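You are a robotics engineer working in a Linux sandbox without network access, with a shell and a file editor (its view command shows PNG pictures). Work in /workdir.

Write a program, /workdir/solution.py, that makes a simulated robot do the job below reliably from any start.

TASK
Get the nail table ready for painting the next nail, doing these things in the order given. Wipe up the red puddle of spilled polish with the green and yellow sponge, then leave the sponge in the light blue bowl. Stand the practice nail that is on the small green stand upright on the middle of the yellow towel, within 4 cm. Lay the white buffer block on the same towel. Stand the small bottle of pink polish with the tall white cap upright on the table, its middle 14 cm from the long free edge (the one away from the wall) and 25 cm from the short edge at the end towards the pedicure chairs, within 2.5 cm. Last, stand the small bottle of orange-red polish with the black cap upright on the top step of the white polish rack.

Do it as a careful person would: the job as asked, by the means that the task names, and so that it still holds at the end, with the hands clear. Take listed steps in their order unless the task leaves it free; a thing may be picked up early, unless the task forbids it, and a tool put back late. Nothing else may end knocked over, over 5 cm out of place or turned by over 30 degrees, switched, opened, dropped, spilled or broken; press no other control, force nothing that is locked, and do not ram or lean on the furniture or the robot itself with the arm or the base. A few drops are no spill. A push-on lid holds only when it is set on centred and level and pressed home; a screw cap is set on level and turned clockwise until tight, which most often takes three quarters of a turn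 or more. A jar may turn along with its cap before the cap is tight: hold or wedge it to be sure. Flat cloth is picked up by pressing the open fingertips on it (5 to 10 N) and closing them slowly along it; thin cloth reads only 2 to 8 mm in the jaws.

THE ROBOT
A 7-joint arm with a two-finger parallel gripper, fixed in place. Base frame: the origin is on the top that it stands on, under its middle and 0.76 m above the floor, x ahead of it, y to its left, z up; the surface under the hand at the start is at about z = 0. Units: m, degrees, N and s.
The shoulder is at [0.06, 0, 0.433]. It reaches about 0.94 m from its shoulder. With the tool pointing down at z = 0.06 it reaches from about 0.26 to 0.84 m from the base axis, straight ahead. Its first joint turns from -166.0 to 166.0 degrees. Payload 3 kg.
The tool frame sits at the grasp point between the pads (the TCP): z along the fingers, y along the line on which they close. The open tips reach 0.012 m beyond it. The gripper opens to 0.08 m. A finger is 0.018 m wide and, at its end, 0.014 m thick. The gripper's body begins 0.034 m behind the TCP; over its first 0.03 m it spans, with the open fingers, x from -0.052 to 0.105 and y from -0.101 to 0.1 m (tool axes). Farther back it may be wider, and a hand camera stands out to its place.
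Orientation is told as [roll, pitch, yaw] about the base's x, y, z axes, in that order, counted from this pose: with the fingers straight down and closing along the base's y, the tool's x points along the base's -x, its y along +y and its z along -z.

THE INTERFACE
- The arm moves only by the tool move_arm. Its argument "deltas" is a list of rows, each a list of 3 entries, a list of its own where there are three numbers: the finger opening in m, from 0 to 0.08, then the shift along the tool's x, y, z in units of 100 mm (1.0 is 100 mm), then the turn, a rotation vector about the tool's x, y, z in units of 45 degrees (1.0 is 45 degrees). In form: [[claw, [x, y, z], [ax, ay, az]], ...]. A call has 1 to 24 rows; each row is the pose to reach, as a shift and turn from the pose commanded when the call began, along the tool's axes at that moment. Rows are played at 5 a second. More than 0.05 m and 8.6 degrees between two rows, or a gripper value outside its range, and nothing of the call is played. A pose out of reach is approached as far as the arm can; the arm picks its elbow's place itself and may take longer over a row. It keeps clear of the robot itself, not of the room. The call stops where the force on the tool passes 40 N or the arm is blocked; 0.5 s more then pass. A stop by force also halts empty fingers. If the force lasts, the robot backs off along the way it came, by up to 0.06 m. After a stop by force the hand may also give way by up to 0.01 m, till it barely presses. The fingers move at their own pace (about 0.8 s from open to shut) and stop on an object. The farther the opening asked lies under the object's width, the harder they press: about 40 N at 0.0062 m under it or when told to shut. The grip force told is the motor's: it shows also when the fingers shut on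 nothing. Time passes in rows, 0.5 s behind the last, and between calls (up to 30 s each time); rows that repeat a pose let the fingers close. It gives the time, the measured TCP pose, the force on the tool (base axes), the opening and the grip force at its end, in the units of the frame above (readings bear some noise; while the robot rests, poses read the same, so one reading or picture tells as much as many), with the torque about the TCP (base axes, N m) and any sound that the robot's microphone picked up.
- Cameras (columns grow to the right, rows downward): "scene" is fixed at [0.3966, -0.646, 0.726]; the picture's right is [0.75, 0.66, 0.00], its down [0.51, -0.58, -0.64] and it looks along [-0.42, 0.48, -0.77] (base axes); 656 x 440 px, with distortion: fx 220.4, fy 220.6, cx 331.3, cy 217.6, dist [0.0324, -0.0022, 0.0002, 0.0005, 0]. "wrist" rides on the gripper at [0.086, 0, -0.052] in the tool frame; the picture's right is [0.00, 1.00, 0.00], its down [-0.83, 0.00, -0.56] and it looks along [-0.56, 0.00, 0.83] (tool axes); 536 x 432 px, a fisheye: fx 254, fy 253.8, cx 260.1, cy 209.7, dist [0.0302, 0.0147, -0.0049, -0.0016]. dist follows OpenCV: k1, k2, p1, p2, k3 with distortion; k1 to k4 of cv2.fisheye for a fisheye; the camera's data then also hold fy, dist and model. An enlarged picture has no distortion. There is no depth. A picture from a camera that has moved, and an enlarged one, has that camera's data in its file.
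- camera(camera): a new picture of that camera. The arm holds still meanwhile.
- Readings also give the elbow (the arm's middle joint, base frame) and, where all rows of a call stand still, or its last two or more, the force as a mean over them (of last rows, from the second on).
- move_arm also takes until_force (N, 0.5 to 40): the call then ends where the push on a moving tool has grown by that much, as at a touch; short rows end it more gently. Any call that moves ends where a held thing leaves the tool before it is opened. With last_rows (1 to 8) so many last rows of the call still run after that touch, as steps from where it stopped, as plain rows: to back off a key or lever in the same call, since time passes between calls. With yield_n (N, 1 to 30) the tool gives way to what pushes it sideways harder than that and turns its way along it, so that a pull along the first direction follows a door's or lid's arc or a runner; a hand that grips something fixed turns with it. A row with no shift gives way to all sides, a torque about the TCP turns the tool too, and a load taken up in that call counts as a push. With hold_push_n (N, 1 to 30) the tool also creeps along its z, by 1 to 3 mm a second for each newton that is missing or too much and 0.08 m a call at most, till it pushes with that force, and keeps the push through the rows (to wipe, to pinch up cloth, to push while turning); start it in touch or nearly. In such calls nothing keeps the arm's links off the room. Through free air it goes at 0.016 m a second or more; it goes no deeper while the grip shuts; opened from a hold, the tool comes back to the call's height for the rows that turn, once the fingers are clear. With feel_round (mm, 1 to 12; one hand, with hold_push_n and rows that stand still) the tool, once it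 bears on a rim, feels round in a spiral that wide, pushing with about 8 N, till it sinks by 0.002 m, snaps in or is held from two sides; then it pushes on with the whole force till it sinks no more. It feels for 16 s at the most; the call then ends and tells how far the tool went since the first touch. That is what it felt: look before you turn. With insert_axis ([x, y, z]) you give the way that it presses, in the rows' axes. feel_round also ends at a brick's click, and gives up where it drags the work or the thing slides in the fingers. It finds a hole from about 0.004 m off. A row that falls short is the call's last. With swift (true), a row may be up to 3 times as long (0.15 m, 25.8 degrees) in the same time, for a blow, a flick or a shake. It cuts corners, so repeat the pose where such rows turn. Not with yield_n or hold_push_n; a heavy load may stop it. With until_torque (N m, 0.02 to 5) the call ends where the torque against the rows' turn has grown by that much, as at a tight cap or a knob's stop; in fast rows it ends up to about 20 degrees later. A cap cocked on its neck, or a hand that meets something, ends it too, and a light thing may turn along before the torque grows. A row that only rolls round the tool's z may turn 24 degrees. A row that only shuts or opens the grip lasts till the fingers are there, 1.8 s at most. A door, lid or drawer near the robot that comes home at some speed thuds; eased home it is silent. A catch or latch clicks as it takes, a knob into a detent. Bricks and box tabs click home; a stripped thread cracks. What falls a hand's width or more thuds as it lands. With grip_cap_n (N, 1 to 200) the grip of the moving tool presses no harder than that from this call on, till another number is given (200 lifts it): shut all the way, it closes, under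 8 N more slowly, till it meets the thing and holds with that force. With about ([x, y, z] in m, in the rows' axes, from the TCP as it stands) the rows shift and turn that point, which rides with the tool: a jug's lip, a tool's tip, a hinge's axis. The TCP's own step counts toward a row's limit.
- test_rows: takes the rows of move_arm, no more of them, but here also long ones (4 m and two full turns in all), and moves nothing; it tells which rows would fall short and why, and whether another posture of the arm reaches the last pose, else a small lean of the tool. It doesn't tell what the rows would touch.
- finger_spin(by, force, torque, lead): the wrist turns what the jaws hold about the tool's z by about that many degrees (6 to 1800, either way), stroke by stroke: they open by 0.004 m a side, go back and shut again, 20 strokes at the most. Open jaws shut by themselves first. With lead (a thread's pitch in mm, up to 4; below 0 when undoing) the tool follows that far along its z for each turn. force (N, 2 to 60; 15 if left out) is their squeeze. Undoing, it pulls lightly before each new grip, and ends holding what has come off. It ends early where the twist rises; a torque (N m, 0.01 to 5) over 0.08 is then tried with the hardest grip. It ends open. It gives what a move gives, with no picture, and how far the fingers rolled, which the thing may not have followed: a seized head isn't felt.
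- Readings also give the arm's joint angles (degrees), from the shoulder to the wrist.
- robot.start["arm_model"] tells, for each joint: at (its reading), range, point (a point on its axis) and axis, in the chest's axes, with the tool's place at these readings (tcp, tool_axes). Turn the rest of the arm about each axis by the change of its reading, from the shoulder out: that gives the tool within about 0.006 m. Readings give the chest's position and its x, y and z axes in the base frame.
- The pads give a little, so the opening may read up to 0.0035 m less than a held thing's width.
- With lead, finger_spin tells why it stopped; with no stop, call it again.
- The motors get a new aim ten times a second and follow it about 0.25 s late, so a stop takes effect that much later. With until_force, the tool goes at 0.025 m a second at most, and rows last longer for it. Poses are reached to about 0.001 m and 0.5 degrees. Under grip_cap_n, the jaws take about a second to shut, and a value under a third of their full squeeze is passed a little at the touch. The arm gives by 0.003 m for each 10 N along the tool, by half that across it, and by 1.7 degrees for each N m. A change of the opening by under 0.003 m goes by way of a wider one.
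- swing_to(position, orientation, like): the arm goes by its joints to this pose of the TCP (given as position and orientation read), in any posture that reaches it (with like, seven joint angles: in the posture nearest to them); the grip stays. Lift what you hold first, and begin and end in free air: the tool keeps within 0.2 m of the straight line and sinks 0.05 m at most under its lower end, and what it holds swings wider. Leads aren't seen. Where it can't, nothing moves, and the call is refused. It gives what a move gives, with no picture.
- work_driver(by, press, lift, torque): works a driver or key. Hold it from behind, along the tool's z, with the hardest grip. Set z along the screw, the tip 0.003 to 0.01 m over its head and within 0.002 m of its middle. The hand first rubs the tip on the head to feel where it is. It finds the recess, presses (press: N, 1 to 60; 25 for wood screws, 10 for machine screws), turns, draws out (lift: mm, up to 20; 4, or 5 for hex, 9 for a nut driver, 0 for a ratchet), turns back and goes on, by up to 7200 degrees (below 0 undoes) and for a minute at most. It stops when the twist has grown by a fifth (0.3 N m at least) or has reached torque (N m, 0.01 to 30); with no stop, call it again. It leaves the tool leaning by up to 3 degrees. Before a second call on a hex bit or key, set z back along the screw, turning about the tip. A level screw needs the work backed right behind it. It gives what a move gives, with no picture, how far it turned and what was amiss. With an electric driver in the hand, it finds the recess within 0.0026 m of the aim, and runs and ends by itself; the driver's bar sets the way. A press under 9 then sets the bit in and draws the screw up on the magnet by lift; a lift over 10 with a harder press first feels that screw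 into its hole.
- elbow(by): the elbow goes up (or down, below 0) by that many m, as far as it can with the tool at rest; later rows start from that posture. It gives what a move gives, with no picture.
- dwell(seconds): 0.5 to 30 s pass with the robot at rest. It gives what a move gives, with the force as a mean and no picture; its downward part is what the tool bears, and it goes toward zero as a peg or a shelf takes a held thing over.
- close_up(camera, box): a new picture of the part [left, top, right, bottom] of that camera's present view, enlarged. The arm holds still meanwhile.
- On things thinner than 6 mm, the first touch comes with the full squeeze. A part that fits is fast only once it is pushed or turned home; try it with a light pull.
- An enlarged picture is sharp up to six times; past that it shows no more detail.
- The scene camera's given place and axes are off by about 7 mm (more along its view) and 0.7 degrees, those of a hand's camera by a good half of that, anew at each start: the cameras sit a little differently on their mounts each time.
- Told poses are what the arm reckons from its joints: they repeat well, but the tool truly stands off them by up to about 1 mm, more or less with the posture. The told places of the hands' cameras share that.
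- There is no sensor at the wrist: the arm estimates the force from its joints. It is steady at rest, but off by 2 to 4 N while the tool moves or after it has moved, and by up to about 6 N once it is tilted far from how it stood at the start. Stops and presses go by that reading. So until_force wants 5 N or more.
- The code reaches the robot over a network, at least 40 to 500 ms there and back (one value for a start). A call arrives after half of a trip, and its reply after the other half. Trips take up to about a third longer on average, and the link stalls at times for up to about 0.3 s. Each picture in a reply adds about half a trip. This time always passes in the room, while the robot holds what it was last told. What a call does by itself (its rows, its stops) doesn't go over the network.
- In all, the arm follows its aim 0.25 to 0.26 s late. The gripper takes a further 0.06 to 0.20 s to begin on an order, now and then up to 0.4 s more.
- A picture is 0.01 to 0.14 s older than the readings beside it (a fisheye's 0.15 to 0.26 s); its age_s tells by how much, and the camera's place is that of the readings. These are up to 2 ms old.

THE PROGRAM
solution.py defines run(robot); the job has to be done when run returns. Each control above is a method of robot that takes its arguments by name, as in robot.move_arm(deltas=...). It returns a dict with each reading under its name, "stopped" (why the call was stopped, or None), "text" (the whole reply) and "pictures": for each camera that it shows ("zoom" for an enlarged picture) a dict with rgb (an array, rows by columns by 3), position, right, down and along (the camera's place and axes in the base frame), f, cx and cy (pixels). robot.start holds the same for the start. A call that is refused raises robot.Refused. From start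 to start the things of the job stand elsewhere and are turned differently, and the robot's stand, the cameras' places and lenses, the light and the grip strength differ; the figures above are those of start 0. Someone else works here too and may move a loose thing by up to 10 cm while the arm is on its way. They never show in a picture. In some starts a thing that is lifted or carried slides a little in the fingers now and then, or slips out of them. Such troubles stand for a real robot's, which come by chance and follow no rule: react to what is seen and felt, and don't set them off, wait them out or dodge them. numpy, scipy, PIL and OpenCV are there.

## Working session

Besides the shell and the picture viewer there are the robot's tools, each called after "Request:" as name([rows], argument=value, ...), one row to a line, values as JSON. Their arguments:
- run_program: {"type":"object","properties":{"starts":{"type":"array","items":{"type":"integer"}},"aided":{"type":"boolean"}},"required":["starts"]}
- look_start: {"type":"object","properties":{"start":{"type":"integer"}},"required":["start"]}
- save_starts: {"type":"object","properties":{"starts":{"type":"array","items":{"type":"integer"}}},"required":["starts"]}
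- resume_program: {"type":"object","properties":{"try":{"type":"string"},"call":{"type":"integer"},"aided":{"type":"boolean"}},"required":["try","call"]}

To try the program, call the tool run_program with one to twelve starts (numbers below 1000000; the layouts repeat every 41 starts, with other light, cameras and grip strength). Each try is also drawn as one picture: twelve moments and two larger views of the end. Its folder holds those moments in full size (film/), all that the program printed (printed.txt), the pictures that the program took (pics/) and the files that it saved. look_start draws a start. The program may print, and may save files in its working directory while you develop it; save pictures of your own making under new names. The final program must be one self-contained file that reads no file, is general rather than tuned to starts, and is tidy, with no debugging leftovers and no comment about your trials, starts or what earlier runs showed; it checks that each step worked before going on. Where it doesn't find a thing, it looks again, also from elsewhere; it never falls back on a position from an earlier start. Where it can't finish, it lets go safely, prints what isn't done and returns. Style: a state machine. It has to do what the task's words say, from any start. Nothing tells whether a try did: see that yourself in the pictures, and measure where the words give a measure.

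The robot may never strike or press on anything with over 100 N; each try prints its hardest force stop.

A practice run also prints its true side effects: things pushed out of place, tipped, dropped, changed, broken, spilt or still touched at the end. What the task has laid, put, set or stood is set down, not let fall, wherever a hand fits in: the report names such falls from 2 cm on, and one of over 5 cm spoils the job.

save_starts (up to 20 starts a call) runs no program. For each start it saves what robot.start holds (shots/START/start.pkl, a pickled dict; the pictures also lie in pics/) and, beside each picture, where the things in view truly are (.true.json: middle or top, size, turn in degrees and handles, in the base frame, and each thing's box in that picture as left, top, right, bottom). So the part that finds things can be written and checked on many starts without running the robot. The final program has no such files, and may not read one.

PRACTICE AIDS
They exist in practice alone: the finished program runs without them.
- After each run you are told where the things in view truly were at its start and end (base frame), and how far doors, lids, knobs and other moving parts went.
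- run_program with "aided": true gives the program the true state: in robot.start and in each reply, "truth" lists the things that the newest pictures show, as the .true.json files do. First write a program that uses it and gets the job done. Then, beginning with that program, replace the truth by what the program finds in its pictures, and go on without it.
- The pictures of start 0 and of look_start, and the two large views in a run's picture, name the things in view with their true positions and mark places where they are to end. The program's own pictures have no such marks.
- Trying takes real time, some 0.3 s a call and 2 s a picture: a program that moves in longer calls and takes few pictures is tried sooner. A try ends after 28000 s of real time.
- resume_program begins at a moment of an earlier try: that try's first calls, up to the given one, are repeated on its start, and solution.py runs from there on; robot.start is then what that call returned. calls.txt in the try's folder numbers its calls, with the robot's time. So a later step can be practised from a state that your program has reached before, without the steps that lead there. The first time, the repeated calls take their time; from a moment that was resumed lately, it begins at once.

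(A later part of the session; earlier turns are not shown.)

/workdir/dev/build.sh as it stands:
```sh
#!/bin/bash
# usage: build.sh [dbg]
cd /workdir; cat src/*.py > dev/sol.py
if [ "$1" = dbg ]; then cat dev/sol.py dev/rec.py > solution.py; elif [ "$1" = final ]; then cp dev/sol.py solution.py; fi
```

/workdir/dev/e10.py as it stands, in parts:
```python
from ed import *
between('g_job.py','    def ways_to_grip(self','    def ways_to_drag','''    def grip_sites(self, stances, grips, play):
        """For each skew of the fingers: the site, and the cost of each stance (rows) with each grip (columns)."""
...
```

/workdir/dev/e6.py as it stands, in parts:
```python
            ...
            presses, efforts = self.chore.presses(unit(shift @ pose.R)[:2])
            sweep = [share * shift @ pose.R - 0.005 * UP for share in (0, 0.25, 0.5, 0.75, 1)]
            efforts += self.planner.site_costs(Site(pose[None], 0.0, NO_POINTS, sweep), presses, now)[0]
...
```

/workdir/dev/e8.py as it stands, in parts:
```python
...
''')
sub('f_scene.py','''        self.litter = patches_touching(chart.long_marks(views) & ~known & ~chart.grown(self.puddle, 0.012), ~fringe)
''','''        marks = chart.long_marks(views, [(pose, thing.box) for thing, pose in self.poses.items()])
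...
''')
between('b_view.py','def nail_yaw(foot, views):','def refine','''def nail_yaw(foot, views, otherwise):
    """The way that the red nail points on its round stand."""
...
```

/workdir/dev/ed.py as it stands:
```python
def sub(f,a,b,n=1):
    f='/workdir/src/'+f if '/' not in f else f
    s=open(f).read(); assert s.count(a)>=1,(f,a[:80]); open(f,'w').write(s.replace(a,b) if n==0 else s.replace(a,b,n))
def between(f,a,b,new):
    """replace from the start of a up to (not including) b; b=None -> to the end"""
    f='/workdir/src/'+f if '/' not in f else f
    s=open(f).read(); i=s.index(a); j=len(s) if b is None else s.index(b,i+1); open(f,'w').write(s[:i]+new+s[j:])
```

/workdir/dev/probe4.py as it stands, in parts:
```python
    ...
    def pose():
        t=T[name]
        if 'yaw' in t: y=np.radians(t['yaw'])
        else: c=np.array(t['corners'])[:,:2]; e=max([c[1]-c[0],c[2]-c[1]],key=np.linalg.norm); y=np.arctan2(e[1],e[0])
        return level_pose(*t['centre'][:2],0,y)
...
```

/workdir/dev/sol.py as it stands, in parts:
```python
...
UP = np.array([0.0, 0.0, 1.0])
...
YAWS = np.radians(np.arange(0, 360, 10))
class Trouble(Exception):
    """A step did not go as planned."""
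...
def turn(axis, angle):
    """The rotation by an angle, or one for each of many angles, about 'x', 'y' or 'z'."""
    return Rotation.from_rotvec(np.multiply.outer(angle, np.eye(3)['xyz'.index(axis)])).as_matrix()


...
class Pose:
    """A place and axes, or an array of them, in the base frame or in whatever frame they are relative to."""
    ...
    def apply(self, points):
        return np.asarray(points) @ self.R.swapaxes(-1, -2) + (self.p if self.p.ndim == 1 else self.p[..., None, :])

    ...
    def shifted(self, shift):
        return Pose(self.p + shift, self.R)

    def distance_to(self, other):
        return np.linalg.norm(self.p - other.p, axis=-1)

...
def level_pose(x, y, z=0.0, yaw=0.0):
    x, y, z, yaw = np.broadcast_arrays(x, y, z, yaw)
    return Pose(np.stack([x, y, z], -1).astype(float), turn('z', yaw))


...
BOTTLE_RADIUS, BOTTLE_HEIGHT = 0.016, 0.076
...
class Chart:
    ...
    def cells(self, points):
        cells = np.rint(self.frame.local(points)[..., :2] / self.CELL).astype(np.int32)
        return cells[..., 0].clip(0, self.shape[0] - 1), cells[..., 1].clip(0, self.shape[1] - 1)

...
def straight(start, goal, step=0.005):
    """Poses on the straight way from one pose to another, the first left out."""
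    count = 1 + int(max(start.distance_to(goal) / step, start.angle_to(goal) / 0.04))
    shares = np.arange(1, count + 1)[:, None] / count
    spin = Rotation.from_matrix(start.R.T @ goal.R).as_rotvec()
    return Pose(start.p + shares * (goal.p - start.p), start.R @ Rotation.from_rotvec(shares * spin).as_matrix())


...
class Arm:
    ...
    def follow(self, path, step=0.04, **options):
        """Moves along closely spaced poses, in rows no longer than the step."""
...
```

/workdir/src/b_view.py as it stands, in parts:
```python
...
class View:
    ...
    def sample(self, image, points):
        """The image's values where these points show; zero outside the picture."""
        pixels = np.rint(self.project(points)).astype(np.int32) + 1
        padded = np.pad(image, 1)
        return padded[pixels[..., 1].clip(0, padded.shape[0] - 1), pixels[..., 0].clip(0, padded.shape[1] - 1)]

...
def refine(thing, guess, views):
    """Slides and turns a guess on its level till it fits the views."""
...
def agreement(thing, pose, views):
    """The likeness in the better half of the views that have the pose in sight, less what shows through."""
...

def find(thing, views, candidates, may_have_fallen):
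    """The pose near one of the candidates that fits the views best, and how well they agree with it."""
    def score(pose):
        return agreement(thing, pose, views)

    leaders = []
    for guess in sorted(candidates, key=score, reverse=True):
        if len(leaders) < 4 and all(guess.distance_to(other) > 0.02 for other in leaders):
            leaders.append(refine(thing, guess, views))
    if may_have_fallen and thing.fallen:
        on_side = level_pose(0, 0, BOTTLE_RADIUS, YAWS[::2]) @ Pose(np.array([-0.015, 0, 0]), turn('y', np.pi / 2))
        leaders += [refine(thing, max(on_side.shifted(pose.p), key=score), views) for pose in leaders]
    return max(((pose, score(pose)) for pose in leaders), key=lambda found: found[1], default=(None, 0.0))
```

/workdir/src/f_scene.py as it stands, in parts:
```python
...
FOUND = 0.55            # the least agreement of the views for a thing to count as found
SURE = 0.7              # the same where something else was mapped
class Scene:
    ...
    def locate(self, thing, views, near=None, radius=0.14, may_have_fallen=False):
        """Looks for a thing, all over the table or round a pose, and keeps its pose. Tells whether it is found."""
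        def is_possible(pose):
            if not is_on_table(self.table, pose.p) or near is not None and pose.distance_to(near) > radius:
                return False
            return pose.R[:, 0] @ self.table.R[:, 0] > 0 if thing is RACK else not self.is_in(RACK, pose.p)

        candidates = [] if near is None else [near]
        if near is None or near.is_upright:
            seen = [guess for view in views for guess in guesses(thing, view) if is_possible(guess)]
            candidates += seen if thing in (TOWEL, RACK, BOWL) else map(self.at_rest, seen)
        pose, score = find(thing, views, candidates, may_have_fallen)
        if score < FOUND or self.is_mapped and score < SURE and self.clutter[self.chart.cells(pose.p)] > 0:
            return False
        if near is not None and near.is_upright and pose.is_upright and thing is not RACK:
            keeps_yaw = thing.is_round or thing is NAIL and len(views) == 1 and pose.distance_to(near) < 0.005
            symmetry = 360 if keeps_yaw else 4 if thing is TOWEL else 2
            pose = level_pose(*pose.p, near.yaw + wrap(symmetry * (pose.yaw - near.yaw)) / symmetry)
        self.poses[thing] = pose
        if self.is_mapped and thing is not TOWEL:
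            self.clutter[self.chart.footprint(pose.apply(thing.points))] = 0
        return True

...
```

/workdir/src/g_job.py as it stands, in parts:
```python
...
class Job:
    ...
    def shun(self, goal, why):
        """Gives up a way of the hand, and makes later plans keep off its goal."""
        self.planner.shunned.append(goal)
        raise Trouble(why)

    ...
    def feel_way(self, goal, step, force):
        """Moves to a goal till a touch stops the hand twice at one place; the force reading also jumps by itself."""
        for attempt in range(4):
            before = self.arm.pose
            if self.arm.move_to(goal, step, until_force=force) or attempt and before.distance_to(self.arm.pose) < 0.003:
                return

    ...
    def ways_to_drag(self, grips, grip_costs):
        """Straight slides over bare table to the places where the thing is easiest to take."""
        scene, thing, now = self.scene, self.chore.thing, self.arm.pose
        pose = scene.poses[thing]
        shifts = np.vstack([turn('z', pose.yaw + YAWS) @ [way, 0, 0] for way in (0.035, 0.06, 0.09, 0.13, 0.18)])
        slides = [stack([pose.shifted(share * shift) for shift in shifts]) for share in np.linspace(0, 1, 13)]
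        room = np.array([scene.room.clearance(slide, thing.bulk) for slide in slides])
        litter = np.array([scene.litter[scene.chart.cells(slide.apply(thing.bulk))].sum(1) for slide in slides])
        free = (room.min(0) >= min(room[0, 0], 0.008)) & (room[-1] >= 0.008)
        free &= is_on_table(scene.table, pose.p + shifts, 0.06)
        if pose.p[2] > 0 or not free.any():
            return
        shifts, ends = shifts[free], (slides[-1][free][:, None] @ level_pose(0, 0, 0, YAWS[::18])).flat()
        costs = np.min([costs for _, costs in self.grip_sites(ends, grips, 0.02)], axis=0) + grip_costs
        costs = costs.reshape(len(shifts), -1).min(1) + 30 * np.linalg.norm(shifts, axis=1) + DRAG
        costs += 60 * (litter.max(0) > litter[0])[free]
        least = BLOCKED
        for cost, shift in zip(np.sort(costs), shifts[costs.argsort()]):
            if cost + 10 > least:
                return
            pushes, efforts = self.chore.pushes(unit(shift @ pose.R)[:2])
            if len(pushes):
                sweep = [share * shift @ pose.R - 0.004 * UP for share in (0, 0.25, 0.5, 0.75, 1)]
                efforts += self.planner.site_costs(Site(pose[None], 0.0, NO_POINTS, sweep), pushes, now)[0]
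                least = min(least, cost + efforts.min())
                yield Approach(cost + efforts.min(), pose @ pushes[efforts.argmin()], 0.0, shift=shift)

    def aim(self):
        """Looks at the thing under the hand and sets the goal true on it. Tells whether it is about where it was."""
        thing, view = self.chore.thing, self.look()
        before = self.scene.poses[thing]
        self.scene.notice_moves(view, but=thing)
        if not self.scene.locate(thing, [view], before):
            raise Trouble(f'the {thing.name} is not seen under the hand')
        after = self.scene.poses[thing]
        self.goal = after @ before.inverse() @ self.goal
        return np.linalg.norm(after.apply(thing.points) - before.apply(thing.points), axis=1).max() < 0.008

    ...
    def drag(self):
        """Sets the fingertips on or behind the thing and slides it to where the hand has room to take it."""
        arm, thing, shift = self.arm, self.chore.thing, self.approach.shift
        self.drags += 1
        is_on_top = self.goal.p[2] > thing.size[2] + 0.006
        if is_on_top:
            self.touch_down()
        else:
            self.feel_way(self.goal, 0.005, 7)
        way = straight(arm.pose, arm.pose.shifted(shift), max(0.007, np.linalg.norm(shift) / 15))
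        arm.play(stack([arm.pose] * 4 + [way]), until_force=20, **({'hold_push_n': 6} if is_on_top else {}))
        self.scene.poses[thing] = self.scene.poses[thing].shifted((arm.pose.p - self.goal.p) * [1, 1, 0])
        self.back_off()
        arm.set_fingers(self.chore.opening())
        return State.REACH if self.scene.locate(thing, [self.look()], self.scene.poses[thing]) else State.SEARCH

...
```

View /workdir/dev/o.png

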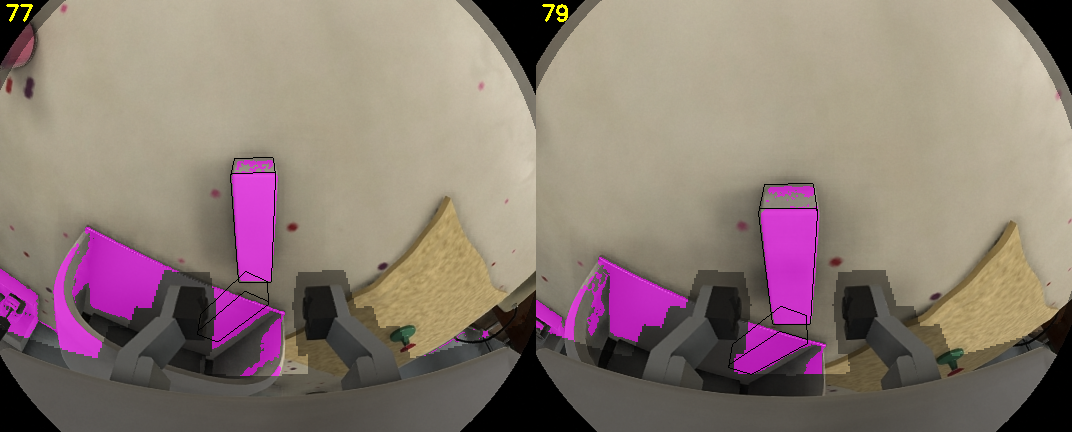

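```bash
cd /workdir/dev; cat > e11.py <<'EOF'
from ed import *
between('b_view.py','def find(thing, views','@@@' if 0 else None,'''def find(thing, views, candidates, doubt, may_have_fallen):
    """The pose near one of the candidates that fits the views best, less the doubt about it, and its agreement."""
    def merit(pose):
        return agreement(thing, pose, views) - doubt(pose)

    leaders = []
    for guess in sorted(candidates, key=merit, reverse=True):
        if len(leaders) < 4 and all(guess.distance_to(other) > 0.02 for other in leaders):
            leaders.append(refine(thing, guess, views))
    if may_have_fallen and thing.fallen:
        on_side = level_pose(0, 0, BOTTLE_RADIUS, YAWS[::2]) @ Pose(np.array([-0.015, 0, 0]), turn('y', np.pi / 2))
        leaders += [refine(thing, max(on_side.shifted(pose.p), key=merit), views) for pose in leaders]
    best = max(leaders, key=merit, default=None)
    return best, 0.0 if best is None else agreement(thing, best, views)
''')
sub('f_scene.py','''        candidates = [] if near is None else [near]
''','''        def is_taken(pose):
            return self.is_mapped and self.clutter[self.chart.cells(pose.p)] > 0

        def doubt(pose):
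            return 0.2 * is_taken(pose) + 0.1 * (near is not None and pose.distance_to(near) > 0.02)

        candidates = [] if near is None else [near]
''')
sub('f_scene.py','''        pose, score = find(thing, views, candidates, may_have_fallen)
        if score < FOUND or self.is_mapped and score < SURE and self.clutter[self.chart.cells(pose.p)] > 0:
''','''        pose, score = find(thing, views, candidates, doubt, may_have_fallen)
        if score < FOUND or is_taken(pose) and (score < SURE or len(views) == 1):
''')
between('g_job.py','        is_on_top = self.goal.p[2]','        self.scene.poses[thing] = self.scene.poses[thing].shifted((arm','''        self.feel_way(self.goal.shifted(-0.004 * UP), 0.004, 5)
        if arm.pose.distance_to(self.goal) > 0.007:
            self.shun(self.goal, f'the hand did not get down ({arm.stopped})')
        pressed = arm.pose.shifted(-0.001 * UP)
        arm.follow(straight(pressed, pressed.shifted(shift)), 0.01, until_force=15)
''')
sub('g_job.py','share * shift @ pose.R - 0.004 * UP','share * shift @ pose.R - 0.005 * UP')
sub('g_job.py','''        if not self.scene.locate(thing, [view], before):
            raise Trouble(f'the {thing.name} is not seen under the hand')
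''','''        is_hidden = view.sample(view.valid, before.apply(thing.points)).mean() < 0.3
        if not (is_hidden or self.scene.locate(thing, [view], before)):
            raise Trouble(f'the {thing.name} is not seen under the hand')
''')
EOF
python e11.py; cd ..; dev/build.sh dbg; grep -n "def find(thing, views, \*a" -A4 dev/rec.py | cut -c1-100
```

```text
45:def find(thing, views, *a, **k):
46-    pose, sc = _find(thing, views, *a, **k); t = _truth.get(TRUE[thing.name])
47-    err = '' if t is None or pose is None else (1000 * (pose.p[:2] - (t.get('centre') or t['top']
48-    log(f'  find {thing.name} n={len(views)} score={sc:.2f}', None if pose is None else f'{pose.p
49-    return pose, sc
```

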